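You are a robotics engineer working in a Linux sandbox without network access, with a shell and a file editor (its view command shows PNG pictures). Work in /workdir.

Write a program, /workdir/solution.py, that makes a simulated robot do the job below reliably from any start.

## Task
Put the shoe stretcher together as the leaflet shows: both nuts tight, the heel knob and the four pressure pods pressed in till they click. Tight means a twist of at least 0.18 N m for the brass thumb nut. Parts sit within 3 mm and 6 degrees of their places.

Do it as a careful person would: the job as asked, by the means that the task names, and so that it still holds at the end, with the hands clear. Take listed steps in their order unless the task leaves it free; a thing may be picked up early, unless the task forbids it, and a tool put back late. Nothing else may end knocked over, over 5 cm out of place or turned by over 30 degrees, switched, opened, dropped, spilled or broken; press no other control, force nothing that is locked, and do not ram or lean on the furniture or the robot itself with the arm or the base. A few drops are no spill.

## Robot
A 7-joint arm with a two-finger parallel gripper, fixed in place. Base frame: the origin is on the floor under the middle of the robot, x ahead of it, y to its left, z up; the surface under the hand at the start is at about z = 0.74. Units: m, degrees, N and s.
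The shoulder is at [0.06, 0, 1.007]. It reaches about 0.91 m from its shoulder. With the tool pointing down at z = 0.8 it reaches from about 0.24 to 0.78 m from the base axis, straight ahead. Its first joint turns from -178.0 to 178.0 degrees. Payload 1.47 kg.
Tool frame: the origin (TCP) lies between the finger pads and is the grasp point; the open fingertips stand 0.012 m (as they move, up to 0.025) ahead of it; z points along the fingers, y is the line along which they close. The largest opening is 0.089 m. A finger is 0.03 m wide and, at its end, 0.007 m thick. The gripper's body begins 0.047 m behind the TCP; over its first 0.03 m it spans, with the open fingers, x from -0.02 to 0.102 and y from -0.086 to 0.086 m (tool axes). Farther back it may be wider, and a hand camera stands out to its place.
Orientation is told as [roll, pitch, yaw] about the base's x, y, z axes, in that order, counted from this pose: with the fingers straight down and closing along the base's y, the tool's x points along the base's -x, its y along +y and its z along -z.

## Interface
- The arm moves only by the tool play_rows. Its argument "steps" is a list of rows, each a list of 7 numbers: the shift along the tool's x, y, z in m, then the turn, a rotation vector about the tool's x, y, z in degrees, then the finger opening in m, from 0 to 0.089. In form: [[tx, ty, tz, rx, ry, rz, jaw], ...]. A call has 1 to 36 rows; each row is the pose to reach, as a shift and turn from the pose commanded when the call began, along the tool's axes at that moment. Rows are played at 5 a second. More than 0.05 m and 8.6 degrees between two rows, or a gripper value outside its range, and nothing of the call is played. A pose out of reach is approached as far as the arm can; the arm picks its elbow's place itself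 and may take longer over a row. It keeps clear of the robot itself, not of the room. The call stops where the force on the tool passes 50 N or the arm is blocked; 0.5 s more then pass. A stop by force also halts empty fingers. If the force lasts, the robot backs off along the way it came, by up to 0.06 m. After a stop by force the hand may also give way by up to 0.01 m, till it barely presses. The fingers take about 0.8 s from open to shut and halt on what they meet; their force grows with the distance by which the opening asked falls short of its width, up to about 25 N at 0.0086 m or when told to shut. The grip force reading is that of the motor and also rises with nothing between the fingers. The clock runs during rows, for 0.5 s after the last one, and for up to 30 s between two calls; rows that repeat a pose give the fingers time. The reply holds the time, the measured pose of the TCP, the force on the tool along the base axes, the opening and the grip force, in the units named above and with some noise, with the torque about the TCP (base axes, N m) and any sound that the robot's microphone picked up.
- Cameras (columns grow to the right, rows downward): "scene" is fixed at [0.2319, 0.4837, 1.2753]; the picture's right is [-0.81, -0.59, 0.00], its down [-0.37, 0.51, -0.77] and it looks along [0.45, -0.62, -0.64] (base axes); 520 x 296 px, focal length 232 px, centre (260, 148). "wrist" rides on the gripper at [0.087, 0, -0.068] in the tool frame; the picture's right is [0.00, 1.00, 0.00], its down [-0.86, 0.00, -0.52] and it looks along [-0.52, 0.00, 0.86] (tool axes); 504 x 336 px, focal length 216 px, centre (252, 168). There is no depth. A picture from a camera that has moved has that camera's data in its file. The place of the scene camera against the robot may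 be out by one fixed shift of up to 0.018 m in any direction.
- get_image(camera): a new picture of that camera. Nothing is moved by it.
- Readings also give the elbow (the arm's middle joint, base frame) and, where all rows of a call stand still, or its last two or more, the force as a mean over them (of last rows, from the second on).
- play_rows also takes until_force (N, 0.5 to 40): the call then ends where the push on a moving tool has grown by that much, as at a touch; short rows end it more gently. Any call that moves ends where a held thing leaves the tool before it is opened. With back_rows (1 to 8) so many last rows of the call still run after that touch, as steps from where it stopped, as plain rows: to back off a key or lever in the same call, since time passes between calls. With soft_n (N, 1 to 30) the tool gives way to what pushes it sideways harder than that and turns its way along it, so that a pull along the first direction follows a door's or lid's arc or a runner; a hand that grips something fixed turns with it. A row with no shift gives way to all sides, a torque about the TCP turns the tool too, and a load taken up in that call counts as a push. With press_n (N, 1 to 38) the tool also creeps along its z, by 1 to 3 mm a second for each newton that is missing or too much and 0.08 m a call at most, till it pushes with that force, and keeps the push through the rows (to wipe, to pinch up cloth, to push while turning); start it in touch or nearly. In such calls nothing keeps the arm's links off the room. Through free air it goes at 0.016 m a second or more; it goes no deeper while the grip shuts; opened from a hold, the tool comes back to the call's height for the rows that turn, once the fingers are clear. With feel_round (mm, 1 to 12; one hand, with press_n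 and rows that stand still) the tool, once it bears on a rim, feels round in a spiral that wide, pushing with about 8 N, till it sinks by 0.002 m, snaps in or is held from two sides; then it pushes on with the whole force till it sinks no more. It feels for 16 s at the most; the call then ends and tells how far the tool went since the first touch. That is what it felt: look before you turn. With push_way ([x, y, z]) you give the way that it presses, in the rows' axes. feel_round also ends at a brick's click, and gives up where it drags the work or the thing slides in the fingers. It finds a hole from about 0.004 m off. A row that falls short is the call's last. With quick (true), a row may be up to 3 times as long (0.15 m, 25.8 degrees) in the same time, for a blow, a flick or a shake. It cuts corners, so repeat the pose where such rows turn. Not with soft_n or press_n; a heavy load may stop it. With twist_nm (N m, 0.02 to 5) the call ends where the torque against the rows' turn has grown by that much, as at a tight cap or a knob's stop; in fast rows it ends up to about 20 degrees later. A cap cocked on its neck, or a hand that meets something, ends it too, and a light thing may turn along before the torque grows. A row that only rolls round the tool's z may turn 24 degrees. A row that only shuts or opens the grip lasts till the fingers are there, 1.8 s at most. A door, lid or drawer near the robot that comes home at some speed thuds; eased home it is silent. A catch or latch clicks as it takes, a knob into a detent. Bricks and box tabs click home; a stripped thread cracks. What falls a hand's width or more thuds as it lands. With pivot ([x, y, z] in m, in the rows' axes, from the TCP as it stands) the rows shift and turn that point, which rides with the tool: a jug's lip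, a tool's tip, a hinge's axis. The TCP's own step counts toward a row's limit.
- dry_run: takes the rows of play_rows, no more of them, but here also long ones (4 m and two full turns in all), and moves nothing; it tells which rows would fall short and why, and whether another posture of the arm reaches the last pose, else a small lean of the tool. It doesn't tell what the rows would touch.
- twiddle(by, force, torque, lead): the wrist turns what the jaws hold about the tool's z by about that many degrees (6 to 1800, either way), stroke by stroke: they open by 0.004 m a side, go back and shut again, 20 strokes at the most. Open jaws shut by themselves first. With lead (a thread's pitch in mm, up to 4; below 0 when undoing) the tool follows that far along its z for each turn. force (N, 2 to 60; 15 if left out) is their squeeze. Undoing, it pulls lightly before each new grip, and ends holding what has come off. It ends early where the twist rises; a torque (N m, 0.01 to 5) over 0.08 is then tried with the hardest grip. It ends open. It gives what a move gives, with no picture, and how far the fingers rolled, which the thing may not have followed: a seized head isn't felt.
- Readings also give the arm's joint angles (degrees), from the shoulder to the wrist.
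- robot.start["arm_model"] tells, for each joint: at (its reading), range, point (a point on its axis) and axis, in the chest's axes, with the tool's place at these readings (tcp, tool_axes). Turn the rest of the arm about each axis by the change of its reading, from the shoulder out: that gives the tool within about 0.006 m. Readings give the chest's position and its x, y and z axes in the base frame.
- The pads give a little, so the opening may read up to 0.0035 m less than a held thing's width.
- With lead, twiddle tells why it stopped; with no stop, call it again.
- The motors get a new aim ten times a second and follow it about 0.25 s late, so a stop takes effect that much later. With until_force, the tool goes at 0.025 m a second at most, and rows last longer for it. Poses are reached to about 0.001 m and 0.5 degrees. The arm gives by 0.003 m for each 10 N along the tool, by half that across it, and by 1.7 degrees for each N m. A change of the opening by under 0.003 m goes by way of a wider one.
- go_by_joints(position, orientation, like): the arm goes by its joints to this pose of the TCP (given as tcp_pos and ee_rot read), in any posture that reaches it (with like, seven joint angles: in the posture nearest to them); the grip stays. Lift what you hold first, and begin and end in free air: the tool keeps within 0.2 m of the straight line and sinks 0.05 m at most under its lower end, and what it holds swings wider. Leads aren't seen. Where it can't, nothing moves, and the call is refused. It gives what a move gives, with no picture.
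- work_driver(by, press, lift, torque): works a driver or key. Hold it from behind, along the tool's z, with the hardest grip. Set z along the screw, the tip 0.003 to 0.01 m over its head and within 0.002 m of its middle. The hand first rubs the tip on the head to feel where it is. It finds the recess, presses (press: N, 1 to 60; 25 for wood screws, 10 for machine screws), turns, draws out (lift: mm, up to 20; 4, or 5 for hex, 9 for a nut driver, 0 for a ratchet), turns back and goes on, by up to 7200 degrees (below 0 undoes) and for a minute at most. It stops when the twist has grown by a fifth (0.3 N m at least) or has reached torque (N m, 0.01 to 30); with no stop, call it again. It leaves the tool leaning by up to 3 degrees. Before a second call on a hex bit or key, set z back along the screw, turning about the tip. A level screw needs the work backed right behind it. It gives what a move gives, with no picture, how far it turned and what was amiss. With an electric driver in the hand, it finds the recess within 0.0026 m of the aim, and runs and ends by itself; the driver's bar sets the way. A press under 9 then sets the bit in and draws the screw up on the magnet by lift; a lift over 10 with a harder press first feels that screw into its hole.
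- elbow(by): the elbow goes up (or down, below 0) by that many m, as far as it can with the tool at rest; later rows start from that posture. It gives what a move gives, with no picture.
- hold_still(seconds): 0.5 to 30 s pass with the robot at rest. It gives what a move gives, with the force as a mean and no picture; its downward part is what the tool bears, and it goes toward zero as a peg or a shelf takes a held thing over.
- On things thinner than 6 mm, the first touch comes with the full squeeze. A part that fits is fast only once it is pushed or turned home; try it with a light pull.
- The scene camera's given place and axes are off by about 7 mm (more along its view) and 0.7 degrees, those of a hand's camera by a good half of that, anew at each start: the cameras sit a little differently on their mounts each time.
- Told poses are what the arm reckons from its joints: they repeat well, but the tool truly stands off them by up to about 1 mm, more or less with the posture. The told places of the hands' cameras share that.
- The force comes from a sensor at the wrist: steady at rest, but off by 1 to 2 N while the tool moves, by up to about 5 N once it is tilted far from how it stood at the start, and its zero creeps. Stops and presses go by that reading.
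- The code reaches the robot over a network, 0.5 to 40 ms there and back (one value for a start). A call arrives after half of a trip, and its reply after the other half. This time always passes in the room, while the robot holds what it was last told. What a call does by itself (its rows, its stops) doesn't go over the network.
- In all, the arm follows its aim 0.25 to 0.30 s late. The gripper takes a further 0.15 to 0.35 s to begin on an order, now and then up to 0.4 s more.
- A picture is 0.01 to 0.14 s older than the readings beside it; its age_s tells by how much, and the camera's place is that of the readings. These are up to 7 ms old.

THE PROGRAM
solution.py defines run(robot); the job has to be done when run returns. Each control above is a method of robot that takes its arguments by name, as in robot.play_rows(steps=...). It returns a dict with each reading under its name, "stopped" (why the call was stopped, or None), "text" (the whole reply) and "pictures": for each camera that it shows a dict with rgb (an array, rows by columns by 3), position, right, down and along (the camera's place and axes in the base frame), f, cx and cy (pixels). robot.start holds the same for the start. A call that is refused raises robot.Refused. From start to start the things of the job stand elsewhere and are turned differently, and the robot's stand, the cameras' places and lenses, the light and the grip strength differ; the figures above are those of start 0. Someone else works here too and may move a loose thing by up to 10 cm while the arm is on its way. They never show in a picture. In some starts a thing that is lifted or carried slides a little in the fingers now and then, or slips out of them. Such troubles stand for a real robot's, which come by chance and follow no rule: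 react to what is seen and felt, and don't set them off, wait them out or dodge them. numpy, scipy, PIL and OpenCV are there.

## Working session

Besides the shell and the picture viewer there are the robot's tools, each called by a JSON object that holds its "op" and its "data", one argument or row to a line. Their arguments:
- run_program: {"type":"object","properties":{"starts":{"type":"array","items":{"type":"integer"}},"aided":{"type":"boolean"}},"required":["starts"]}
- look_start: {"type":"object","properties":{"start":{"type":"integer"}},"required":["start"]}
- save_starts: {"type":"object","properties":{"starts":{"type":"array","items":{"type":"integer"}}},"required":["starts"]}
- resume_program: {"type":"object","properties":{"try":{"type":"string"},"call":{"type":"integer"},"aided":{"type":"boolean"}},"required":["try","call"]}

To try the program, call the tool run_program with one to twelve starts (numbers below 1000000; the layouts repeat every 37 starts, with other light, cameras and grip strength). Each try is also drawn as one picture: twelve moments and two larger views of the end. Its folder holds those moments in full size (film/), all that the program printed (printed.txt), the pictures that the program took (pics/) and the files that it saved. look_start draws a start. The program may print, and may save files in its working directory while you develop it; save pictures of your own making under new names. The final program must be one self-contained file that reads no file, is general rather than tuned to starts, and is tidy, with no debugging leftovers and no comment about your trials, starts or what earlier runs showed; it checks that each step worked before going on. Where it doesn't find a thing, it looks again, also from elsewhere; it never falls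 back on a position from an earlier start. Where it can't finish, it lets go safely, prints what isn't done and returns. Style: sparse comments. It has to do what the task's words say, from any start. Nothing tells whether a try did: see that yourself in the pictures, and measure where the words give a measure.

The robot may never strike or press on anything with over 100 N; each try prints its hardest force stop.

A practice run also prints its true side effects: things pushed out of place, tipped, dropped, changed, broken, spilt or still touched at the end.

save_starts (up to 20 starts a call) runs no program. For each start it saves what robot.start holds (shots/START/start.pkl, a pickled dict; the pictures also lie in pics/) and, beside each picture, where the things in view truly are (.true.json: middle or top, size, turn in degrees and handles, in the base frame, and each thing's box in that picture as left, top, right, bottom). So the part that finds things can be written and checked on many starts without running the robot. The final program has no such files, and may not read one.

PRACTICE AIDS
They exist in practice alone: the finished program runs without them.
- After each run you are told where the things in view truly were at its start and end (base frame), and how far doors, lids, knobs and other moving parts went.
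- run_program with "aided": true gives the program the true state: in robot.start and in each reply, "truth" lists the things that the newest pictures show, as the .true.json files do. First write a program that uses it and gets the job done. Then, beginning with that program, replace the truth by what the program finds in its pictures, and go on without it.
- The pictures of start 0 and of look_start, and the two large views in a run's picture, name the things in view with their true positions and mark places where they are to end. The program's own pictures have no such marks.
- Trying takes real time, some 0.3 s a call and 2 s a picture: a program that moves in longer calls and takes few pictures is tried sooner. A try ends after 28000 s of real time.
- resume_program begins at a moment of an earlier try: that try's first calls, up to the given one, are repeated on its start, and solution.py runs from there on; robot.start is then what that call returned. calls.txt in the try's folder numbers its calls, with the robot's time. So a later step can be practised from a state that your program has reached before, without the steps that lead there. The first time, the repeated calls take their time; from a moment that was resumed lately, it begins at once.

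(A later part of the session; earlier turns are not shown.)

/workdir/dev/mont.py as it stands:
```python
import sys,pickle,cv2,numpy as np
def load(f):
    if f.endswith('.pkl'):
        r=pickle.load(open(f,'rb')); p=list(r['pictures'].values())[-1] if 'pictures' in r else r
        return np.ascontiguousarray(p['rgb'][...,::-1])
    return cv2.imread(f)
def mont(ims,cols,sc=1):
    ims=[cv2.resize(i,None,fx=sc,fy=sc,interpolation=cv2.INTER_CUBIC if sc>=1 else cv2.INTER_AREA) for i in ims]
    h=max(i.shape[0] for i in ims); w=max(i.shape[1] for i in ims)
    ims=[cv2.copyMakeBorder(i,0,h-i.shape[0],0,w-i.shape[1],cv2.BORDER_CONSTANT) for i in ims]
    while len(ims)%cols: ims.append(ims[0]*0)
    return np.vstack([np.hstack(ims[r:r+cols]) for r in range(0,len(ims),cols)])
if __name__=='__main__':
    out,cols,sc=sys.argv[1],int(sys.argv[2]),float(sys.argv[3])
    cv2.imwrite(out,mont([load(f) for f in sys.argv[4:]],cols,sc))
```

```bash
cd /workdir && ls dev dev/src && wc -l dev/src/* && cat dev/build.sh && cat dev/wrap.py
```

```text
dev:
ba.py
base.py
base2.py
build.sh
c6.npy
case_017_start14_-1.pk
case_017_start17_-1.pk
case_017_start37_-1.pk
case_017_start39_-1.pk
case_017_start40_-1.pk
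case_017_start41_-1.pk
case_018_start47_10.pk
case_018_start47_5.pk
case_018_start49_10.pk
case_018_start49_16.pk
e1.py
e2.py
e3.py
e4.py
e5.py
e6.py
e7.py
ed.py
env.sh
f1.py
f2.py
f3.py
f4.py
f5.py
f6.py
g1.py
g10.py
g2.py
g3.py
g4.py
g5.py
g6.py
g7.py
g8.py
g9.py
h1.py
h2.py
h3.py
h4.py
h5.py
h6.py
h7.py
h8.py
h8a.py
holds.pk
i1.py
i2.py
i3.py
lg.sh
lib.py
mont.py
mounts.pk
mounts.pkl
nuts.py
ortho.py
show.py
src
src_017
src_018
src_020
surveys.pk
t1.py
t2.py
t3.py
t4.py
t5.py
t6.py
t7.py
t8.py
wrap.py
x_drop.py
x_nut.py
x_nuts.py
x_touch.py

dev/src:
a_geo.py
b_shapes.py
c_view.py
d_find.py
e_world.py
f_arm.py
g_plan.py
h_pilot.py
i_job.py
  107 dev/src/a_geo.py
  146 dev/src/b_shapes.py
  197 dev/src/c_view.py
  112 dev/src/d_find.py
  260 dev/src/e_world.py
  181 dev/src/f_arm.py
  184 dev/src/g_plan.py
  211 dev/src/h_pilot.py
  358 dev/src/i_job.py
 1756 total
cd /workdir; if [ "$1" = final ]; then cat dev/src/*.py > solution.py; else cat dev/src/*.py dev/wrap.py $@ > solution.py; fi; python -m py_compile solution.py


# ======== development wrapper
import pickle as _pk, time as _tm, traceback as _tb
np.set_printoptions(precision=1, suppress=True, linewidth=200)
_L = open('log.txt', 'w'); _S = open('shots.pk', 'wb'); _D = dict(n=0, t=0, depth=0, truth=None, F=None)
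_STD = {'stopped','text','time','tcp_pos','ee_rot','force','moment','finger_gap','gripper_force','joint angles','elbow','chest position','chest axes','pictures','truth','arm_model',"joints allow a turn about the tool's z of",'mean force','stops so far'}
def _log(*a): print(f"{_D['t']:6.1f} c{_D.get('c',0)} #{_D['n']}", ' ' * _D['depth'], *a, file=_L, flush=True)
def _pz(T, sh): return f"{apply(T, sh.middle)} yaw {bearing(T[:3,0]):.1f} tilt {between(T[:3,2],UP) if sh is not SPINDLE else 90-between(T[:3,0],UP):.1f}"
def _tr(sh, at):
    c = [t for t in _D['truth'] or [] if 'centre' in t and all(w in t['name'] for w in sh.name.split()) and 'rest' not in t['name'] and 'rack' not in t['name']]
    if not c: return ''
    t = min(c, key=lambda t: norm(np.array(t['centre']) * 1000 - TABLE - at))
    return f"TRUE d{np.array(t['centre']) * 1000 - TABLE - at} yaw {t['yaw']} tilt {t['tilt']}"
PATIENCE = 2200
_note = Arm.note
def note(self, r):
    if r['time'] > PATIENCE + 400: raise SystemError('watchdog')
    _note(self, r); self.force = np.array(r.get('mean force', r['force'])); _D['t'] = r['time']; _D['N'] = r['gripper_force']; _D['c'] = _D.get('c', -1) + 1
    _D['el'] = min(_D.get('el', 9), r['elbow'][2])
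    x = {k: v for k, v in r.items() if k not in _STD and not k.startswith('stopped in')}
    if r.get('stops so far') != _D.get('ss'): _D['ss'] = x['STOPS'] = r.get('stops so far')
    if r['stopped'] or x: _log('  ~', self.T[:3, 3], f'g{self.gap:.1f}', (r['stopped'] or '').split(';')[0].replace('the force on the tool changed by as much as was asked', 'touch'), x or '')
Arm.note = note
def look(self):
    r = self.robot.get_image(camera='wrist'); _D['truth'] = r.get('truth'); F = _D['F']; _D['c'] += 1
    _pk.dump(dict(pic=r['pictures']['wrist'], T=self.T, gap=self.gap, mount=self.mount, truth=r.get('truth'), c=_D['c'], held=F.held and (F.held.shape.name, F.hold),
                  things=[(t.shape.name, t.T, t.mounted) for t in F.world.things]), _S); _S.flush(); _D['n'] += 1
    self.views.append(View(r['pictures']['wrist'], self.T, self.gap, self)); return self.views[-1]
Arm.look = look
def _wrap(cls, name, before=None, after=None):
    f = getattr(cls, name)
    def g(self, *a, **k):
        b = before(self, *a, **k) if before else None
        if isinstance(b, str): _log(name, b)
        t = _tm.process_time(); _D['depth'] += 1
        try: r = f(self, *a, **k)
        except Exception as e:
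            if not hasattr(e, 'told'): e.told = 1; _log('!!', name, type(e).__name__, e)
            raise
        finally: _D['depth'] -= 1
        if after: _log(name, '->', after(self, r, b, *a, **k), f'[{_tm.process_time() - t:.1f}s]' * (_tm.process_time() - t > 4))
        return r
    setattr(cls, name, g)
def _sl(T): u = T[2, :3]; return round(np.degrees(np.arctan2(u[0], -u[2]))), round(np.degrees(np.arcsin(u[1])))
def _w(W): return '; '.join(f'{t.shape.name} {t.middle.round()} t{between(t.T[:3,2],UP):.0f} q{t.quality:.2f}' for t in W.things if not t.mounted) + f' PUZ {[(c, p[:2].round().tolist()) for c, p in W.puzzles]}'
def _state(F):
    if _D['c'] > 60: return
    _pk.dump(dict(mount=F.arm.mount, grey=F.arm.grey, things=[(t.shape.name, t.T, t.mounted) for t in F.world.things], puzzles=F.world.puzzles, table=np.packbits(F.world.table), bare=np.packbits(F.world.bare), K=F.kinematics.__dict__), open(f"state{_D['c']}.pk", 'wb'))
def _d6(A, B): return f"{B[:3,3]-A[:3,3]} {turn_of(B @ inv(A))}"
_wrap(Pilot, 'get_bearings', None, lambda s, r, b: _w(s.world))
_wrap(Fitter, 'bring', lambda s, st, aside=False: (_state(s), 'ASIDE ' * aside + f'======== {st.shape.name}')[1])
_wrap(Fitter, 'sits', lambda s, n: STEPS[n].shape.name)
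_wrap(Pilot, 'inspect', None, lambda s, r, b, spot, d=170, a=None, *x: f'{spot.round()} {d} ' + '; '.join(f'{t.shape.name} {t.middle.round()} t{between(t.T[:3,2],UP):.0f} q{t.quality:.2f}' for t in s.world.all(*PARTS) if not t.mounted and norm(t.middle - spot) < .7 * d and (a is None or t.shape.colour == a)) + f' {[(c, p[:2].round().tolist()) for c, p in s.world.puzzles if norm(p - spot) < .7 * d] or ""}')
_wrap(Pilot, 'find', None, lambda s, r, b, *a: f'{_pz(r.T, r.shape)} q{r.quality:.2f} {_tr(r.shape, r.middle)}')
_wrap(Planner, 'plan', None, lambda s, p, b, *a: p and f'w{p.width:.0f} {_sl(p.start @ p.hold)}>{_sl(p.end @ p.hold) if p.end is not None else "ROUGH"} at {apply(inv(p.hold), s.shape.middle)} g{p.gap},{p.end_gap} {"SEAT" if p.seats else "" if p.end is None else "regrasp " + _pz(p.end, s.shape)}')
_wrap(Fitter, 'pick', None, lambda s, r, b, t, p: f'N{_D["N"]} gap {s.width:.1f} off {_d6(inv(p.hold) @ shift(*t.shape.middle), inv(s.hold) @ shift(*t.shape.middle))}')
_wrap(Fitter, 'measure_hold', lambda s, v: s.hold.copy(), lambda s, r, b, v: f'{r} q{judge(s.held.shape, s.arm.T @ inv(b), [v]).quality:.2f} ' + (f'SLID q{judge(s.held.shape, s.arm.T @ inv(s.hold), [v]).quality:.2f} {_d6(inv(b) @ shift(*s.held.shape.middle), inv(s.hold) @ shift(*s.held.shape.middle))} ' if apart(b, s.hold) > 1e-3 else '') + _tr(s.held.shape, apply(s.arm.T @ inv(s.hold), s.held.shape.middle)))
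_wrap(Pilot, 'track_bed', lambda s, *a: s.bed.T.copy(), lambda s, r, b, *a: f'{r} {(inv(b) @ s.bed.T)[:2, 3]} {turn_of(inv(b) @ s.bed.T)[2]:.2f}')
_wrap(Fitter, 'release', lambda s, g: 'at ' + _pz(inv(s.bed.T) @ s.arm.T @ inv(s.hold) @ shift(*-s.held.shape.middle), s.held.shape) + f' F{s.arm.force}')
_wrap(Fitter, 'misfit', None, lambda s, r, b, t, st, *a, **k: f'{np.array(r)} {_tr(t.shape, t.middle)}')
_wrap(Arm, 'press', None, lambda s, r, b, *a, **k: f'{a} {k} {s.T[:3, 3]} tip {s.T[2, 3] - tip(s.gap):.1f} F{s.force}')
_wrap(Arm, 'wring', None, lambda s, r, b, q: f'{q:.2f} {r} j7 {s.joints[6]}')
_wrap(Arm, 'raise_elbow', lambda s, lean: f'{s.joints}' if abs(s.joints[2]) > lean else None)
for _n in ('refind_bed', 'sweep', 'recover', 'put_aside', 'tighten', 'untangle'): _wrap(Fitter, _n, lambda s, *a: '')
_init = Pilot.__init__
def init(self, robot): _D['F'] = self; _init(self, robot)
Pilot.__init__ = init
_run = run
def run(robot):
    try: _run(robot)
    except Exception: _log(_tb.format_exc()); print(_tb.format_exc()[-600:])
    _log('END cpu', round(_tm.process_time())); print('time', _D['t'], 'pics', _D['n'], 'elbow', _D['el'], 'setbacks', open('log.txt').read().count('!!'))
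```

```bash
cd /workdir && cat dev/src/i_job.py
```

```text
# ---------------------------------------------------------------- the job

# seat: the part's pose on the bed; entry: how far above it the part first engages;
# slack: how far above it the fingers let go; crown: where on the part to press it down
Step = namedtuple('Step', 'shape seat entry slack crown')
STEPS = [Step(WEDGE, shift(75, 0, 15), 5.5, 0, (12, 0, 27)),
         Step(SPINDLE, shift(-61.7, 0, 33), 13, 2, (-18, 0, 3.7)),
         Step(HEEL, shift(-100, 0, 15), 22, 1, (0, 0, 45)),
         Step(LEFT_TOE, shift(24, 26, 15), 56.5, 12, (26, 0, 36)),
         Step(RIGHT_TOE, shift(24, -26, 15), 56.5, 12, (26, 0, 36)),
         Step(LINK, shift(24, 0, 51) @ rz(90), 20.5, 7, (0, 0, 7)),
         *(Step(NUT, shift(24, y, 58), 13.5, 6.5, None) for y in (26, -26)),
         Step(KNOB, shift(-100, 0, 52), PEG, 3.2, (0, 0, 22.8)),
         *(Step(BLUE, shift(68, y, 43), PEG, 3.2, (0, 0, 21)) for y in (26, -26)),
         *(Step(ORANGE, shift(106, y, 43), PEG, 3.2, (0, 0, 21)) for y in (20, -20))]
SLIDE = np.eye(6)[[0, 2, 4]]
TIGHT = 0.185
PATIENCE = 5400


class Dislodged(Exception):
    """The part of the step with this number has been knocked off its seat."""


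class UpsideDown(Setback):
    """A nut's faces look alike, but the wrong way up it drops over its stud and spins freely."""


class Fitter(Pilot):
    def __init__(self, robot):
        super().__init__(robot)
        self.placed, self.doubted = [], set()

    def pick(self, thing, plan):
        arm, tool = self.arm, plan.start @ plan.hold
        arm.jaw = plan.gap
        self.travel(backed(tool, LIFT))
        arm.await_fingers()
        others = self.world.before(thing.middle, thing)
        again = fitted([(thing.shape, plan.start)], [arm.look()], FLAT, others)
        if again.quality < 0.35 or norm(again.middle - thing.middle) > 3.5 + thing.shape.radius / 100:
            raise Setback('it is no longer where it was')
        self.go([tool], 4, until_force=4)
        if arm.stopped:
            if apart(arm.T, tool) > 3:
                raise Setback('the fingers met something')
            tool = shift(0, 0, arm.T[2, 3] + 1 - tool[2, 3]) @ tool
            self.go([tool], 4)
        arm.settle(tool)
        arm.grip(0)
        if arm.gap < 3 or plan.end is not None and abs(arm.gap - plan.width) > 4:
            arm.grip(plan.gap)
            raise Setback('the fingers did not close on it')
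        gripped = fitted([(thing.shape, plan.start)], [arm.look()], FLAT[:2], others)
        self.held, self.width = thing, arm.gap
        self.hold = inv(gripped.T if gripped.quality > 0.4 else plan.start) @ arm.T
        self.go([shift(0, 0, 15) @ arm.T], 5, until_force=6)
        if arm.stopped:
            self.go([tool], 5)
            if thing.shape is NUT and between(tool[:3, 2], -UP) < 3:
                arm.twiddle(-1)
            self.release(plan.gap)
            raise Setback('it is stuck')

    def measure_hold(self, view):
        """Notes whether the part has slid in the fingers. False if it cannot be made out."""
        shape, tool = self.held.shape, self.arm.T
        T, pads = tool @ inv(self.hold), apply(tool, UP * (tip(self.width) - 6))
        crept = refine(shape, T, [view], SLIDE, (12, 8, 5, 3, 2, 2), axes=tool, stiffness=(0.25, 0.06, 0.05))
        guesses = [(shape, shift(0, 0, -sag) @ about(pads, pose(tool[:3, 1] * tilt)) @ T)
                   for sag in (0, 4) for tilt in np.arange(-2, 3) * min(12, 400 / shape.radius)]
        best, swung = judge(shape, T, [view]), fitted(guesses, [view], SLIDE, axes=tool)
        unlikely = 0.25 + norm(swung.middle - best.middle) / shape.radius
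        for slid, lead in (judge(shape, crept, [view]), 0.14), (swung, unlikely):
            if slid.quality > best.quality + lead and best.quality < 0.58:
                best = slid
        self.hold = inv(best.T) @ tool
        return best.quality > 0.14

    def release(self, gap):
        self.held.T = self.arm.T @ inv(self.hold)
        self.held = None
        self.arm.grip(gap)
        self.go([backed(self.arm.T, LIFT)], 12)

    def insert(self, step, plan):
        arm, seat = self.arm, inv(self.bed.T) @ shift(0, 0, -step.slack) @ plan.end

        def tool(height):
            return shift(0, 0, height) @ self.bed.T @ seat @ self.hold

        def short():
            return arm.T[2, 3] - tool(step.slack)[2, 3] > 1.8

        for _ in range(3):
            self.travel(tool(max(step.entry + 10, 30)))
            self.go([tool(step.entry + 10)], 5, until_force=6)
            if arm.stopped:
                raise Setback('something is in the way')
            arm.heard = ''
            view = arm.look()
            if not self.measure_hold(view) or not self.track_bed([view]):
                raise Setback('it or the bed cannot be made out')
            self.go([tool(step.entry + 10), tool(step.entry + 3)], 4)
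            arm.settle(tool(step.entry + 3))
            self.go([tool(step.slack - 0.5)], 1.5, until_force=3)
            if short() and step.shape is not SPINDLE:
                self.go([tool(step.slack - 0.5)], 1.5, until_force=4)
                if short():
                    arm.press(8, feel_round=3)
                    self.check_grip()
                    upright = self.bed.T @ seat
                    upright[:3, 3] = (arm.T @ inv(self.hold))[:3, 3] + UP * 0.5
                    self.go([upright @ self.hold], 2)
            if not short():
                return self.release(plan.end_gap)
            self.go([shift(0, 0, tool(step.entry + 10)[2, 3] - arm.T[2, 3]) @ arm.T], 4)
        raise Setback('it does not go in')

    def lay_down(self, place, gap):
        """Sets the held part on the table."""
        self.travel(shift(0, 0, 20) @ place @ self.hold)
        self.measure_hold(self.arm.look())
        tool = place @ self.hold
        room = apply(tool, hand_skin(int(gap)))[:, 2].min()
        self.go([shift(0, 0, 12) @ tool, shift(0, 0, max(-0.5, 0.5 - room)) @ tool], 2, until_force=2.5)
        self.release(gap)

    def upright_at(self, point, gap):
        """A pose with the fingertips at the point, pointing down, with room for the hand."""
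        relief, now = self.world.relief(), bearing(self.arm.T[:3, 0])
        turns = sorted(range(-180, 180, 15), key=abs)
        poses = [shift(*point + UP * tip(gap)) @ rz(now + turn) @ DOWN for turn in turns]
        solved = [(T, self.kinematics.solve(T)) for T in poses]
        usable = [T for T, joints in solved if joints is not None and abs(joints[6] - self.arm.joints[6]) < 185]
        if not usable:
            raise Setback('the bed is out of reach')
        return max(usable, key=lambda T: min(clearance(T, hand_skin(gap), cv2.dilate(relief, disc(1))), -3) // 3)

    def push_down(self, thing, step, force):
        """Presses on the part with the shut fingertips."""
        arm = self.arm
        crown = apply(self.bed.T @ step.seat, step.crown)
        proud = thing.middle[2] - apply(self.bed.T @ step.seat, step.shape.middle)[2]
        tool, arm.jaw = self.upright_at(crown + UP * max(proud, 0), 0), 0
        self.travel(shift(0, 0, 15) @ tool)
        arm.await_fingers()
        self.go([shift(0, 0, 3) @ tool], 4, until_force=4)
        self.go([shift(0, 0, -max(proud, 0) - 1) @ tool], 1.5, until_force=3)
        arm.press(force, rows=8)
        self.go([shift(0, 0, 25) @ arm.T], 10)

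    def tighten(self, step, above):
        """Runs the nut down its stud and wrings it tight; False if it is not felt to come home."""
        def wring(torque):
            self.go([shift(*stud + UP * (2.5 + tip(26))) @ rz(bearing(arm.T[:3, 0])) @ DOWN], 3)
            return arm.wring(torque)

        arm, stud = self.arm, (self.bed.T @ step.seat)[:3, 3]
        tool, arm.jaw = self.upright_at(stud + UP * np.clip(above + 2.4, 2.5, 9), 26), 38
        self.travel(shift(0, 0, 20) @ tool)
        arm.await_fingers()
        self.go([tool], 3, until_force=4)
        arm.settle(tool)
        for _ in range(3 if above > 2 else 1):
            arm.twiddle()
            if arm.stopped:
                break
        home = wring(0.12) or wring(0.12)
        if home and not sum(wring(1.5 * TIGHT) for _ in range(7)) and not any(wring(TIGHT) for _ in range(5)):
            print('A thumb nut is as tight as the fingers can turn it, which may be less than is asked.')
        self.go([shift(0, 0, 30) @ arm.T], 10)
        if above < 1.5 and not home:
            raise UpsideDown('its thread does not take')
        return home

    def misfit(self, thing, step, turned=0, if_hidden=np.inf):
        """Looks at a part that was put on; how far it is beside its seat, and how far above."""
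        def offsets(found):
            points = [shape.middle] if shape in (NUT, *PLUGS) else (shape.points + shape.middle) / 2
            off = apply(found.T, points) - apply(seat, points)
            return norm(off[:, :2], axis=1).max(), off[0, 2]

        def merit(found):
            beside, above = offsets(found)
            return found.quality - 0.005 * beside - max(0.005 * above, -0.05 * above)

        def round_about(part):
            return [(t.shape, t.T) for t in self.world.all(*PARTS) if t is not part and self.over_bed(t.middle, 20)]

        shape = step.shape
        views = self.views_of(apply(self.bed.T @ step.seat, shape.middle), shape.sight, 2, turned)
        if not self.track_bed(views):
            self.refind_bed()
        seat, others = self.bed.T @ step.seat, round_about(thing)
        if sum(len(outline(shape, seat, view, others)[0]) for view in views) < 15:
            return if_hidden, if_hidden
        turns = (0, -3, 3) if shape.radius > 60 else (0,)
        guesses = [(shape, shift(0, 0, z) @ seat @ about(X * shape.points[:, 0].min(), rz(turn)))
                   for z in {0, min(step.slack, 7)} for turn in turns]
        best = max(fitted([(shape, seat)], views, FLAT, others), fitted(guesses, views, LEVEL, others, merit=merit),
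                   key=merit)
        for earlier in self.placed:
            hits = np.concatenate([edges(earlier.shape, earlier.T, view, 2, round_about(earlier))[4] for view in views])
            if len(hits) > 40 and hits.mean() < 0.4:
                self.doubted.add(earlier)
        if best.quality < 0.35:
            return np.inf, np.inf
        thing.T = best.T
        return offsets(best)

    def sits(self, number):
        """Whether the part of a finished step is still in its place."""
        thing, step = self.placed[number], STEPS[number]
        for turned in (0, 80, -80):
            if max(self.misfit(thing, step, turned, if_hidden=0)) < 3:
                thing.T = self.bed.T @ step.seat
                return True
        return False

    def audit(self):
        """Looks again at the parts in doubt, for as long as no nut holds them down."""
        doubted, self.doubted = self.doubted, set()
        if all(thing.shape is not NUT for thing in self.placed):
            for number, thing in enumerate(self.placed):
                with suppress(Setback):
                    if thing in doubted and not self.sits(number):
                        raise Dislodged(number)

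    def fasten(self, thing, step):
        beside, above = self.misfit(thing, step)
        if beside > 2.5:
            beside, above = self.misfit(thing, step, turned=80)
        for force in (12, 22, 32):
            if beside > 2.5 or above > step.entry - 1.5:
                break
            if step.shape is NUT:
                fast = self.tighten(step, above)
            elif step.shape in PLUGS:
                self.push_down(thing, step, force)
                fast = 'snap' in self.arm.heard or 'click' in self.arm.heard or force > 30
            elif above > 1.5:
                self.push_down(thing, step, force)
                fast = True
            else:
                return
            beside, above = self.misfit(thing, step)
            if fast and beside < 2.5 and above < 1.5:
                return
        self.doubted.update(self.placed)
        raise Setback('it does not sit right')

    def recover(self):
        """Frees the hand after a setback, and looks for the part that it held."""
        arm, thing = self.arm, self.held
        if thing:
            thing.T = arm.T @ inv(self.hold)
            self.doubted.update(self.placed)
            arm.grip(0)
            self.width = arm.gap
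            if arm.gap > 3:
                with suppress(Setback):
                    self.put_aside()
            if self.held:
                self.release(arm.gap + 10)
            self.world.things.remove(thing)
            with suppress(Setback):
                self.look_below(thing)
        else:
            self.go([self.kinematics.drawn_in(backed(arm.T, 25))], 10)

    def put_aside(self):
        thing, gap = self.held, int(self.arm.gap) + 10
        relief = cv2.dilate(self.world.relief([thing]), disc(3))
        for spot in self.world.free_spots(thing):
            turn = rz(bearing(spot - SHOULDER) - bearing(thing.middle - SHOULDER))
            place = shift(*spot) @ thing.shape.laid(turn @ thing.T)
            tool = shift(0, 0, 20) @ place @ self.hold
            if clearance(tool, hand_skin(gap), relief) > 10 and self.kinematics.solve(tool) is not None:
                return self.lay_down(place, gap)
        raise Setback('there is no room to set it down')

    def bring(self, step, aside=False):
        """Mounts the step's part, or with aside takes it off the bed. It is set down and gripped anew as need be."""
        last, facing, shunned, lucky = apply(self.bed.T @ step.seat, step.shape.middle), UP, [], False
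        reason = 'it could not be turned the right way up'
        for _ in range(20):
            if self.arm.time > PATIENCE:
                raise Unfinished('it takes too long')
            try:
                thing = self.find(step.shape, last)
                if not aside:
                    self.audit()
                if step.shape is NUT and thing.T[:3, 2] @ (facing + UP / 3) < 0:
                    thing.T = thing.T @ about(NUT.middle, ry(180))
                last, seat = thing.middle, self.bed.T @ step.seat
                if aside and not self.over_bed(last):
                    return thing
                lucky = not (aside or lucky) and facing[2] > 0 and norm((last - apply(seat, step.shape.middle))[:2]) < 2
                if not lucky:
                    planner = Planner(self.world, self.kinematics, thing, shift(0, 0, step.slack) @ seat)
                    plan = planner.plan(shunned, aside)
                    shunned.append(plan.start @ plan.hold)
                    self.pick(thing, plan)
                    if not plan.seats:
                        if plan.end is None:
                            self.put_aside()
                        else:
                            self.lay_down(plan.end, plan.end_gap)
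                        shunned.pop()
                        last, facing = thing.middle, thing.T[:3, 2] * [1, 1, 0]
                        continue
                    self.insert(step, plan)
                    last = thing.middle
                self.fasten(thing, step)
                thing.T, thing.mounted = self.bed.T @ step.seat, True
                return thing
            except Setback as setback:
                reason, lost = setback, self.held
                self.recover()
                if isinstance(setback, UpsideDown):
                    facing = -UP
                if lost:
                    last, facing = lost.middle * [1, 1, 0], UP
        raise Unfinished(reason)

    def assemble(self):
        """Mounts the parts in their order, going back to one that a later step has knocked off."""
        for _ in range(5):
            try:
                for number in range(len(self.placed), len(STEPS)):
                    self.placed.append(self.bring(STEPS[number]))
                    self.audit()
                return
            except Dislodged as trouble:
                first, = trouble.args
                for thing in self.placed[first:]:
                    thing.mounted = False
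                del self.placed[first:]
                for step in STEPS[number:first:-1]:
                    self.bring(step, aside=True)
        raise Unfinished('it does not stay in its place')


def run(robot):
    fitter = Fitter(robot)
    try:
        fitter.get_bearings()
        fitter.assemble()
        for number, step in enumerate(STEPS[:3]):
            if not fitter.sits(number):
                print(f'The {step.shape.name} is not seen to sit in its place.')
    except (Unfinished, Setback, robot.Refused) as reason:
        left = ', '.join(step.shape.name for step in STEPS[len(fitter.placed):]) or 'the last check'
        print(f'Not done: {left}. It stopped because {reason}.')
    with suppress(Setback, robot.Refused):
        fitter.recover()
        fitter.go([fitter.kinematics.drawn_in(shift(0, 0, 80) @ fitter.arm.T)], 25)
```

```bash
cd /workdir && cat dev/i3.py dev/lg.sh dev/env.sh; cat dev/lib.py; ls -d runs/* tries/* 2>/dev/null | tail -20
```

```text
exec(open('/workdir/dev/lib.py').read())
# replay misfit views; prints those that differ from the logged result
tot=0
for r in sum((runs(p) for p in sys.argv[1:]),[]):
    S=shots(r); L=open(f'runs/{r}/log.txt').read().split('\n'); k=-1; sit=None
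    for l in L:
        if '========' in l: k+=1; sit=None
        if ' sits ' in l: sit=[s.shape.name for s in STEPS].index(l.split(' sits ')[1].strip())
        if 'inspect' in l: sit=None
        if 'misfit ->' in l:
            n=int(re.search(r'#(\d+)',l).group(1)); step=STEPS[k if sit is None else sit]
            old=np.array([float(x) for x in re.search(r'-> \[(.*?)\]',l).group(1).split()])
            F=Fitter.__new__(Fitter); F.world=W=world_of(S[n-1]); F.bed=W.all(BED)[0]; F.held=None; F.placed=[]; F.doubted=set()
            vs=[vw(S[n-2]),vw(S[n-1])]; F.views_of=lambda *a:vs; F.refind_bed=lambda:None
            th=min(W.all(step.shape),key=lambda t:norm(t.T[:3,3]-(F.bed.T@step.seat)[:3,3]))
            res=np.array(F.misfit(th,step)); tot+=1
            if res[0]>1.7 or old[0]>2 or abs(res[1]-max(old[1],0))>1.0: print(r[-2:],n,step.shape.name,old,res.round(1))
print(tot)
# lg.sh run from to : brief log
sed -n "$2,$3p" /workdir/runs/$1/log.txt | grep -v "track_bed -> True\|  sits \|    misfit\| recover \|fingers rolled\|measure_hold -> True q[0-9.]* TRUE" | sed 's/  */ /g; s/\[ /[/g; s/ \]/]/g' | cut -c1-${4:-150}
export OMP_NUM_THREADS=1 OPENBLAS_NUM_THREADS=1 PYTHONPATH=$PYTHONPATH:/workdir/dev
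cd /workdir
import glob, pickle, sys, time
sys.path.insert(0, '/workdir/dev')
for _f in sorted(glob.glob('/workdir/dev/src/*.py')): exec(compile(open(_f).read(), _f, 'exec'))
from mont import mont
np.set_printoptions(precision=2, suppress=True, linewidth=200)
NOM = np.eye(4); NOM[:3, :3] = np.array([[0, 1, 0], [-.8553, 0, -.5182], [-.5182, 0, .8553]]).T; NOM[:3, 3] = [87, 0, -68]
_c = np.load('/workdir/dev/c6.npy'); M0 = NOM @ pose(np.degrees(_c[3:6]), _c[:3] * 1000)
class Cam:
    def __init__(s, m): s.mount = m.copy(); s.grey = 120
def load(run): return pickle.load(open(f'/workdir/runs/{run}/shots.pkl', 'rb'))
def mkview(s, cam): return View(s['pic'], tool_pose({'tcp_pos': s['tcp'], 'ee_rot': s['rot']}), s.get('gap', 88.8), cam)
def draw(view, items, centre=None, r=None, size=300, pts=()):
    im = np.clip(view.rgb[..., ::-1] * 120, 0, 255).astype(np.uint8)
    if centre is None: o = np.zeros(2); sc = size / 504
    else:
        o = np.round(view.project([centre])[0]) - r; sc = size / (2 * r)
        im = cv2.getRectSubPix(im, (2 * r, 2 * r), tuple(o + r - .5))
    im = cv2.resize(im, None, fx=sc, fy=sc, interpolation=cv2.INTER_CUBIC)
    for shape, T in items:
        P = outline(shape, T, view)[0]
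        for u in (view.project(P) - o + .5) * sc - .5:
            cv2.circle(im, tuple(np.round(u).astype(int).tolist()), 1 if sc > 2 else 0, (255, 0, 255), -1)
    for u in pts: cv2.circle(im, tuple(np.round((u - o + .5) * sc - .5).astype(int).tolist()), 1, (0, 255, 255), -1)
    return im
NAMES={'stretcher bed':BED,'brass wedge':WEDGE,'screw spindle':SPINDLE,'heel block':HEEL,'hinge link':LINK,'left toe block':LEFT_TOE,'right toe block':RIGHT_TOE,'brass thumb nut':NUT,'blue pressure pod':BLUE,'orange pressure pod':ORANGE,'heel knob':KNOB,'pod rack':RACK,'spindle rest':SPINDLE_REST,'link rest':LINK_REST,'leaflet':LEAFLET}
def truepose(t):
    sh=NAMES[t['name']]; return sh, shift(*np.array(t['centre'])*1000-TABLE)@rz(t['yaw']+(90 if sh in (LINK,LINK_REST,LEAFLET) else 0))@shift(*-sh.middle)
def things(run): return [t for t in pickle.load(open(f'/workdir/runs/{run}/things.pkl','rb')) if t['name'] in NAMES]
BYNAME={s.name:s for s in SHAPES+[LEAFLET]}
def shots(run):
    f=open(glob.glob(f'/workdir/runs/{run}/shots.pk')[0],'rb'); out=[]
    while True:
        try: out.append(pickle.load(f))
        except EOFError: return out
def vw(s): return View(s['pic'],s['T'],s['gap'],Cam(s['mount']))
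def world_of(s,run=None):
    W=World()
    for n,T,m in s['things']:
        t=Thing(BYNAME[n],T); t.mounted=m; W.things.append(t)
    if run:
        st=pickle.load(open(sorted(glob.glob(f'/workdir/runs/{run}/state*.pk'))[0],'rb')); n=W.table.size
        W.table=np.unpackbits(st['table'])[:n].reshape(W.table.shape)>0; W.bare=np.unpackbits(st['bare'])[:n].reshape(W.table.shape)>0
        W.K=Kinematics.__new__(Kinematics); W.K.__dict__=st['K']
    return W
_shots=shots
def shots(run):
    S=_shots(run); M=pickle.load(open('/workdir/dev/mounts.pk','rb')).get(run)
    if M is not None:
        for s in S: s['mount']=M
    return S
import re
def marks(run,pat):
    "shot counts at log lines matching pat, with the step's name"
    out=[];st=None
    for l in open(f'/workdir/runs/{run}/log.txt'):
        if '========' in l: st=l.split('======== ')[1].strip()
        m=re.search(r'#(\d+)',l)
        if m and re.search(pat,l): out.append((int(m.group(1)),st,l))
    return out
def runs(p): return [r.split('/')[-1] for r in sorted(glob.glob('/workdir/runs/'+p))]
TN={v.name:k for k,v in NAMES.items()}
def truth(s,name,at=None):
    c=[t for t in s['truth'] if t['name']==TN[name] and 'centre' in t]
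    for t in c: t['p']=np.array(t['centre'])*1000-TABLE
    return min(c,key=lambda t:0 if at is None else norm(t['p']-at),default=None)
runs/021_start89
runs/022_start57
runs/022_start58
runs/022_start59
runs/022_start60
runs/022_start61
runs/022_start62
runs/022_start63
runs/022_start90
runs/022_start91
runs/023_start63
runs/024_start63
runs/025_start63
runs/026_start22
runs/026_start26
runs/026_start53
runs/026_start60
runs/026_start63
runs/026_start91
runs/027_start26
```

```bash
cd /workdir && cat dev/src/f_arm.py dev/src/h_pilot.py
```

```text
# ---------------------------------------------------------------- the arm

DOWN = rx(180)
PALM = [box((-20, 102), (-55, 55), (-77, -47)), box((0, 108), (-50, 50), (-110, -77)),
        lathe((40, -77), (40, -150), (48, -160), (48, -290)), lathe((76, -155), (76, -180))]


def skin(piece, spacing):
    """Points spread over the faces of a convex piece."""
    points = []
    for a, b, c in piece[ConvexHull(piece).simplices]:
        n = int(2 * max(norm(b - a), norm(c - a)) / spacing) + 1
        u, v = np.array(np.tril_indices(n + 1))[..., None] / n
        points.append(a + (1 - u) * (b - a) + v * (c - a))
    points = np.vstack([piece, *points])
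    return points[np.unique(np.round(points / spacing), axis=0, return_index=True)[1]]


@cache
def hand_skin(gap):
    spacings = [3] * 4 + [7] * 4 + [15] * 2
    return np.vstack([skin(piece, spacing) for piece, spacing in zip(fingers(gap) + PALM, spacings)])


@cache
def part_skin(shape, spacing=4):
    return np.vstack([skin(piece, spacing) for piece in shape.pieces])


def clearance(T, points, relief):
    points = apply(T, points)
    return (points[:, 2] - relief[cell_of(points)]).min()


def blend(A, B, share):
    T = A @ pose(turn_of(inv(A) @ B) * share)
    T[:3, 3] += (B[:3, 3] - A[:3, 3]) * share
    return T


class Kinematics:
    """The arm with its elbow up, kept well inside its joints' ranges."""
    LOW, HIGH = np.array([(-165, 165), (-100, 105), (-1, 1), (8, 178), (-140, 140), (14, 150), (-160, 160)]).T

    def __init__(self, start):
        model = start['arm_model']
        chest = shift(*np.array(start['chest position']) * 1000 - TABLE)
        chest[:3, :3] = np.transpose(start['chest axes'])
        self.zero, self.points = np.array(model['at']), apply(chest, np.array(model['point']) * 1000)
        self.axes = np.array(model['axis']) @ chest[:3, :3].T
        self.tool = tool_pose(start)
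        self.shoulder = self.points[1]
        x, y, z = apply(inv(self.tool), self.points[5])
        self.wrist_back, self.wrist_aside = -z, np.hypot(x, y)

    def forward(self, joints):
        T, points, axes = np.eye(4), [], []
        for point, axis, angle in zip(self.points, self.axes, joints - self.zero):
            points.append(apply(T, point))
            axes.append(T[:3, :3] @ axis)
            turn = pose(axis * angle)
            turn[:3, 3] = point - turn[:3, :3] @ point
            T = T @ turn
        return T @ self.tool, np.array(points), np.array(axes)

    def in_reach(self, poses):
        """A quick test of many poses, by the distance from shoulder to wrist."""
        z = poses[..., :3, 2]
        arm = poses[..., :3, 3] - self.wrist_back * z - self.shoulder
        along = (arm * z).sum(-1)
        return np.hypot(along, norm(arm - along[..., None] * z, axis=-1) - self.wrist_aside) < 640

    def drawn_in(self, T):
        """T moved toward the shoulder until it is in reach."""
        out = (T[:3, 3] - SHOULDER) * [1, 1, 0]
        moved = (shift(*-out / norm(out) * distance) @ T for distance in range(0, 300, 5))
        return next((P for P in moved if self.in_reach(P)), T)

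    def solve(self, T):
        """The joint angles for a tool pose, or None."""
        if not self.in_reach(T):
            return None
        side = bearing(T[:3, 3] - self.wrist_back * T[:3, 2] - self.shoulder)
        heading = bearing((swing(T[:3, 2], -UP) @ T)[:3, 0])
        joints = np.array([side, 15, 0, 85, 0, 70, wrap(side - heading)])
        for _ in range(30):
            now, points, axes = self.forward(joints)
            error = np.r_[T[:3, 3] - now[:3, 3], turn_of(T @ inv(now)) * 4]
            if norm(error) < 0.3:
                joints = wrap(joints)
                return joints if ((joints > self.LOW) & (joints < self.HIGH)).all() and points[5, 2] > 85 else None
            slopes = np.c_[np.radians(np.cross(axes, now[:3, 3] - points)), axes * 4]
            slopes[2] = 0
            step = np.linalg.solve(slopes @ slopes.T + 0.01 * np.eye(7), slopes @ error)
            joints = joints + step * min(1, 25 / np.abs(step).max())
        return None


class Arm:
    """The robot's controls, in this program's units. It also stands for the wrist camera."""

    def __init__(self, robot):
        self.robot, self.jaw, self.heard, self.views = robot, OPEN, '', deque(maxlen=7)
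        self.kinematics = Kinematics(robot.start)
        self.note(robot.start)
        picture = robot.start['pictures']['wrist']
        eye = shift(*np.array(picture['position']) * 1000 - TABLE)
        eye[:3, :3] = Rotation.from_matrix(np.transpose([picture[k] for k in ('right', 'down', 'along')])).as_matrix()
        self.mount, self.grey = inv(self.T) @ eye, 120

    def note(self, reply):
        self.T, self.gap, self.stopped = tool_pose(reply), reply['finger_gap'] * 1000, reply['stopped'] or ''
        self.joints, self.time = np.array(reply['joint angles']), reply['time']
        self.heard += str(reply.get('heard', ''))

    def look(self):
        self.views.append(View(self.robot.get_image(camera='wrist')['pictures']['wrist'], self.T, self.gap, self))
        return self.views[-1]

    def play(self, poses, **options):
        steps = [inv(self.T) @ T for T in poses]
        rows = [np.r_[step[:3, 3] / 1000, turn_of(step), self.jaw / 1000].round(6).tolist() for step in steps]
        self.note(self.robot.play_rows(steps=rows, **options))

    def follow(self, path, stride, **options):
        """Goes through the poses, by stride mm a row at most. False if something stopped the arm."""
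        path = [self.T, *path]
        times = np.cumsum([0] + [max(norm(B[:3, 3] - A[:3, 3]) / stride, norm(turn_of(inv(A) @ B)) / 7.5, 1e-6)
                                 for A, B in zip(path, path[1:])])
        marks = np.interp(np.linspace(0, times[-1], int(times[-1]) + 2)[1:], times, range(len(path)))
        rows = [blend(path[int(m)], path[min(int(m) + 1, len(path) - 1)], m % 1) for m in marks] + path[-1:]
        for k in range(0, len(rows), 36):
            step = inv(self.T) @ rows[k]
            if norm(step[:3, 3]) > 49 or norm(turn_of(step)) > 8.5:
                return False
            self.play(rows[k:k + 36], **options)
            if self.stopped:
                return False
        return True

    def settle(self, T):
        for _ in range(3):
            if apart(self.T, T) > 0.25 and not self.stopped:
                self.follow([T], 10)

    def grip(self, jaw):
        self.jaw = min(jaw, OPEN)
        self.play([self.T] * 3)

    def await_fingers(self):
        if abs(self.gap - self.jaw) > 1.5:
            self.grip(self.jaw)

    def twiddle(self, way=1):
        self.note(self.robot.twiddle(by=1800 * way, lead=1.0 * way, torque=0.12 if way > 0 else 0.4))

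    def wring(self, torque):
        """One slow stroke with the hardest grip on what is between the open fingers; whether it met that twist."""
        jaw = self.jaw
        self.follow([self.T @ rz(min(0, 100 - self.joints[6]))], 10)
        self.grip(0)
        self.play([self.T @ rz(angle) for angle in range(1, 37)], twist_nm=torque)
        met = 'torque grew' in self.stopped
        self.grip(jaw)
        return met

    def press(self, force, rows=5, **options):
        way = self.T[:3, :3].T @ -UP
        self.play([self.T] * rows, press_n=force, push_way=way.round(4).tolist(), **options)

    def swing_to(self, T):
        joints = self.kinematics.solve(T)
        angles = Rotation.from_matrix((T @ ry(180))[:3, :3]).as_euler('xyz', degrees=True)
        self.note(self.robot.go_by_joints(position=((T[:3, 3] + TABLE) / 1000).tolist(), orientation=angles.tolist(),
                                          like=(self.joints if joints is None else joints).tolist()))

    def raise_elbow(self, lean):
        if abs(self.joints[2]) > lean:
            self.note(self.robot.elbow(by=0.2))


# ---------------------------------------------------------------- getting about and looking

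def backed(T, distance):
    """T drawn back upward, in the plane between the fingers."""
    way = UP - T[:3, 1] * T[2, 1]
    return shift(*way / norm(way) * distance) @ T


class Pilot:
    """Moves the hand round what stands on the table, and keeps the picture of the table up to date."""

    def __init__(self, robot):
        self.arm, self.world = Arm(robot), World()
        self.kinematics = self.arm.kinematics
        self.bed = self.held = self.hold = self.width = None
        self.stray_height = 0

    def terrain(self):
        """The heights to keep above. A loose part may have been moved to wherever the last views do not reach."""
        loose = [t.shape.points[:, 2].max() for t in self.world.all(*PARTS) if not t.mounted and t is not self.held]
        floor, views = max(25, self.stray_height, *loose), self.arm.views
        if self.held:
            explained = (np.maximum(view.hsv[..., 1] < 0.25, view.cover(self.world.things)) for view in views)
            floor = np.where(cv2.resize(Mosaic(views, COARSE)(explained), PLAN.shape[:2]) > 0.6, 3, floor)
        return cv2.dilate(np.float32(np.maximum(self.world.relief([self.held]), floor)), disc(7))

    def route(self, goal):
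        """Up, across above everything on the way, and down to the goal."""
        arm, joints = self.arm, self.kinematics.solve(goal)
        if joints is None:
            raise Setback('a place is out of reach')
        body, terrain = hand_skin(int(max(arm.gap, arm.jaw))), self.terrain()
        if self.held:
            body = np.vstack([body, apply(inv(self.hold), part_skin(self.held.shape))])
        count = int(np.abs(joints - arm.joints).max() / 1.5) + 2
        path = [arm.T, *(self.kinematics.forward(q)[0] for q in np.linspace(arm.joints, joints, count)[1:-1]), goal]
        safe = maximum_filter1d([T[2, 3] + 14 - clearance(T, body, terrain) for T in path], 3 if self.held else 9)
        safe[[0, -1]] = np.maximum(safe[[0, -1]], (arm.T[2, 3], goal[2, 3]))
        safe = np.minimum(np.maximum.accumulate(safe), np.maximum.accumulate(safe[::-1])[::-1])
        places, slope = np.array(path)[:, :2, 3], 1.5 if self.held else 0.5
        safe = (safe - slope * norm(places[:, None] - places, axis=2)).max(1)
        path = [self.kinematics.drawn_in(shift(0, 0, z - T[2, 3]) @ T) for T, z in zip(path, safe)]
        lifts = [shift(0, 0, min(z - T[2, 3], LIFT)) @ T for T, z in [(arm.T, safe[0]), (goal, safe[-1])]]
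        return [self.kinematics.drawn_in(lifts[0]), *path, self.kinematics.drawn_in(lifts[1]), goal]

    def go(self, path, stride, **options):
        self.arm.follow(path, stride, **options)
        self.check_grip()

    def check_grip(self):
        if self.held and ('left the tool' in self.arm.stopped or self.arm.gap < self.width - 4):
            raise Setback('it slipped out of the fingers')

    def travel(self, goal):
        for lean in (45, 10, 10):
            if abs(self.arm.joints[2]) > 80:
                self.untangle()
            self.arm.raise_elbow(lean)
            self.go(self.route(goal), 22 if self.held else 36)
            if apart(self.arm.T, goal) < 4:
                return
            if self.arm.stopped:
                break
        raise Setback('the arm did not get there')

    def untangle(self):
        """Brings an arm that has wound itself up back to its usual posture, well above the table."""
        high = self.overlooking(np.clip(bearing(self.arm.T[:3, 3] - SHOULDER), -118, 118), 315, 15)
        self.go(self.route(high), 22)
        if self.arm.T[2, 3] > 200:
            with suppress(self.arm.robot.Refused):
                self.arm.swing_to(high)

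    def aimed(self, spot, heading, pitch, distance):
        """The tool pose that points the camera at the spot."""
        T = rz(heading) @ ry(-pitch) @ DOWN
        eye = T @ self.arm.mount
        return shift(*spot - eye[:3, 3] - distance * eye[:3, 2]) @ T

    def roomy(self, T, relief):
        return clearance(T, hand_skin(int(OPEN)), relief) > 15 and self.kinematics.solve(T) is not None

    def views_from(self, poses):
        views, self.arm.jaw = [], OPEN
        for T in poses:
            self.travel(T)
            self.arm.await_fingers()
            views.append(self.arm.look())
        return views

    def views_of(self, spot, distance=170, count=3, turned=0):
        """Pictures of a spot from places well apart, with the hand turned by about that much."""
        relief = np.maximum(cv2.dilate(self.world.relief(), disc(7)), max(45, self.stray_height))
        side = bearing(spot - SHOULDER)
        now = wrap(bearing((swing(self.arm.T[:3, 2], -UP) @ self.arm.T)[:3, 0]) - side + turned)
        options = product([now, *range(-150, 151, 30)], (0, 15, 30, 45, 60, -15), (1, 1.25, 1.5))
        for turn, pitch, far in sorted(options, key=lambda o: abs(o[0] - now) / 5 + abs(o[1]) + 150 * o[2]):
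            T = self.aimed(spot, side + turn, pitch, distance * far)
            offsets = np.array([(0, -0.38, 0), (0, 0.38, 0), (-0.4, 0, 0)][:count]) * distance * far
            poses = [shift(*apply(rz(side + turn), offset)) @ T for offset in offsets]
            if all(self.roomy(P, relief) for P in poses):
                return self.views_from(poses)
        raise Setback('there is no place to look from')

    def sweep(self, side, offset=0):
        """Pictures of all the table within reach, round the given bearing."""
        stations = [(a, 595, 36) for a in range(-60, 61, 30)] + [(a, 315, 15) for a in (54, 18, -18, -54)]
        views = []
        for turn, radius, pitch in stations:
            with suppress(Setback):
                views += self.views_from([self.overlooking(np.clip(side + offset + turn, -118, 118), radius, pitch)])
        return views

    def overlooking(self, side, radius=595, pitch=36):
        return self.aimed(SHOULDER + apply(rz(side), X * radius), side, pitch, 410)

    def get_bearings(self):
        """Looks round for the green bed, and surveys the table from there."""
        for side in (0, 30, -30, 70, -70, 120, -120):
            self.arm.swing_to(self.overlooking(side, 500, 25))
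            view = self.arm.look()
            green = (Mosaic([view], COARSE)([view.colour('green')]) > 0.5) & (norm(COARSE - SHOULDER, axis=2) < 750)
            if green.sum() > 300 and self.survey(bearing(np.median(COARSE[green], axis=0) - SHOULDER) + side / 6):
                return
        raise Unfinished('the stretcher bed is not to be found')

    def survey(self, side):
        """Finds the bed, learns from it how the camera sits, and then finds the parts."""
        far, self.world = self.sweep(side), World()
        self.world.find_table(far)
        self.world.find_leaflet(far, side)
        self.world.scan(far, radius=750, colours=['green'])
        for bed in self.world.all(BED):
            relief = cv2.dilate(self.world.relief(), disc(20))
            poses = [self.aimed(apply(bed.T, (x, 0, 15)), side + turn, 0, distance)
                     for x, turn, distance in [(0, -135, 250), (60, -50, 205), (-70, 45, 205), (20, 135, 215)]]
            views = self.views_from(T for T in poses if self.roomy(T, relief)) + [v for v in far if v.sees(bed.middle)]
            told, results = self.arm.mount, []
            for turn in (0, 180):
                results.append((judge(BED, calibrate(self.arm, bed.T @ rz(turn), views), views), self.arm.mount))
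                self.arm.mount = told
            best, mount = max(results, key=lambda result: result[0].quality)
            if best.quality > SURE:
                self.bed, bed.T, bed.mounted, self.arm.mount = bed, best.T, True, mount
                self.world.scan(far)
                return True
        return False

    def track_bed(self, views, guess=None):
        """Follows the bed, which is loose, with all that is mounted on it. False if the views do not show it."""
        riders = [t for t in self.world.things if t.mounted]
        others = [(t.shape, t.T) for t in riders if t is not self.bed]
        if self.held:
            others.append((self.held.shape, self.arm.T @ inv(self.hold)))
        guess = self.bed.T if guess is None else guess
        found = max((judge(BED, refine(BED, guess, views, FLAT, spans, others), views, others)
                     for spans in [(4, 3, 2, 2), (20, 14, 9, 6, 4, 3, 2, 2)]), key=lambda thing: thing.quality)
        if found.quality < 0.38:
            return False
        self.world.move(riders, found.T @ inv(self.bed.T))
        return True

    def refind_bed(self):
        views, fresh = self.views_of(self.bed.middle, 330), World()
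        fresh.scan(views, self.bed.middle, 250, colours=['green'])
        for found in fresh.all(BED):
            self.track_bed(views, found.T @ rz(180 * (found.T[:3, 0] @ self.bed.T[:3, 0] < 0)))

    def over_bed(self, spot, margin=0):
        return (np.abs(apply(inv(self.bed.T), spot)[:2]) < BED.points[:, :2].max(0) + margin).all()

    def inspect(self, spot, distance=170, afresh=None, sure=SURE, turned=0):
        views = self.views_of(spot, distance, 3, turned)
        if self.over_bed(spot, 40) and not self.track_bed(views):
            self.refind_bed()
        self.world.scan(views, spot, 0.7 * distance, afresh, sure)
        return views

    def look_below(self, thing):
        """Looks where a part has fallen. It may lie on top of others, or have caught on a stud."""
        spot, shape = thing.middle * [1, 1, 0], thing.shape
        self.stray_height = 100 * (shape.colour == 'wood' and self.over_bed(spot, 40))
        views = self.inspect(spot, 260)
        if self.over_bed(spot) and all(norm(t.middle - spot) > 120 for t in self.world.loose(shape)):
            guesses = [(shape, shift(0, 0, z - thing.bottom) @ thing.T) for z in range(15, 75, 6)]
            caught = fitted(guesses, views, FREE, self.world.before(spot))
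            if caught.quality > 0.68:
                self.world.things.append(caught)

    def find(self, shape, last):
        """A loose part of this shape, seen from close by; last is where one was last known to be."""
        for search, turned in enumerate((0, 70, -70, 140, 0)):
            tried, sure = [], SURE - 0.08 * (search > 0 and shape.radius < 30)
            while leads := [spot for spot in self.world.leads(shape, last) if all(norm(spot - t) > 25 for t in tried)]:
                tried.append(leads[0])
                with suppress(Setback):
                    self.inspect(leads[0], shape.sight, shape.colour, sure, turned)
                    near = [t for t in self.world.loose(shape) if norm(t.middle - leads[0]) < 45]
                    if near:
                        self.stray_height = 0
                        return min(near, key=lambda thing: norm(thing.middle - leads[0]))
                if search == 0 and not self.world.loose(shape):
                    break
            if search == 0:
                with suppress(Setback):
                    self.inspect(tried[0] if tried else last, 320)
            elif search < 4:
                self.world.scan(self.sweep(bearing(self.bed.middle - SHOULDER), (15, -15, 0)[search - 1]))
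        raise Unfinished('it is not to be found')
```

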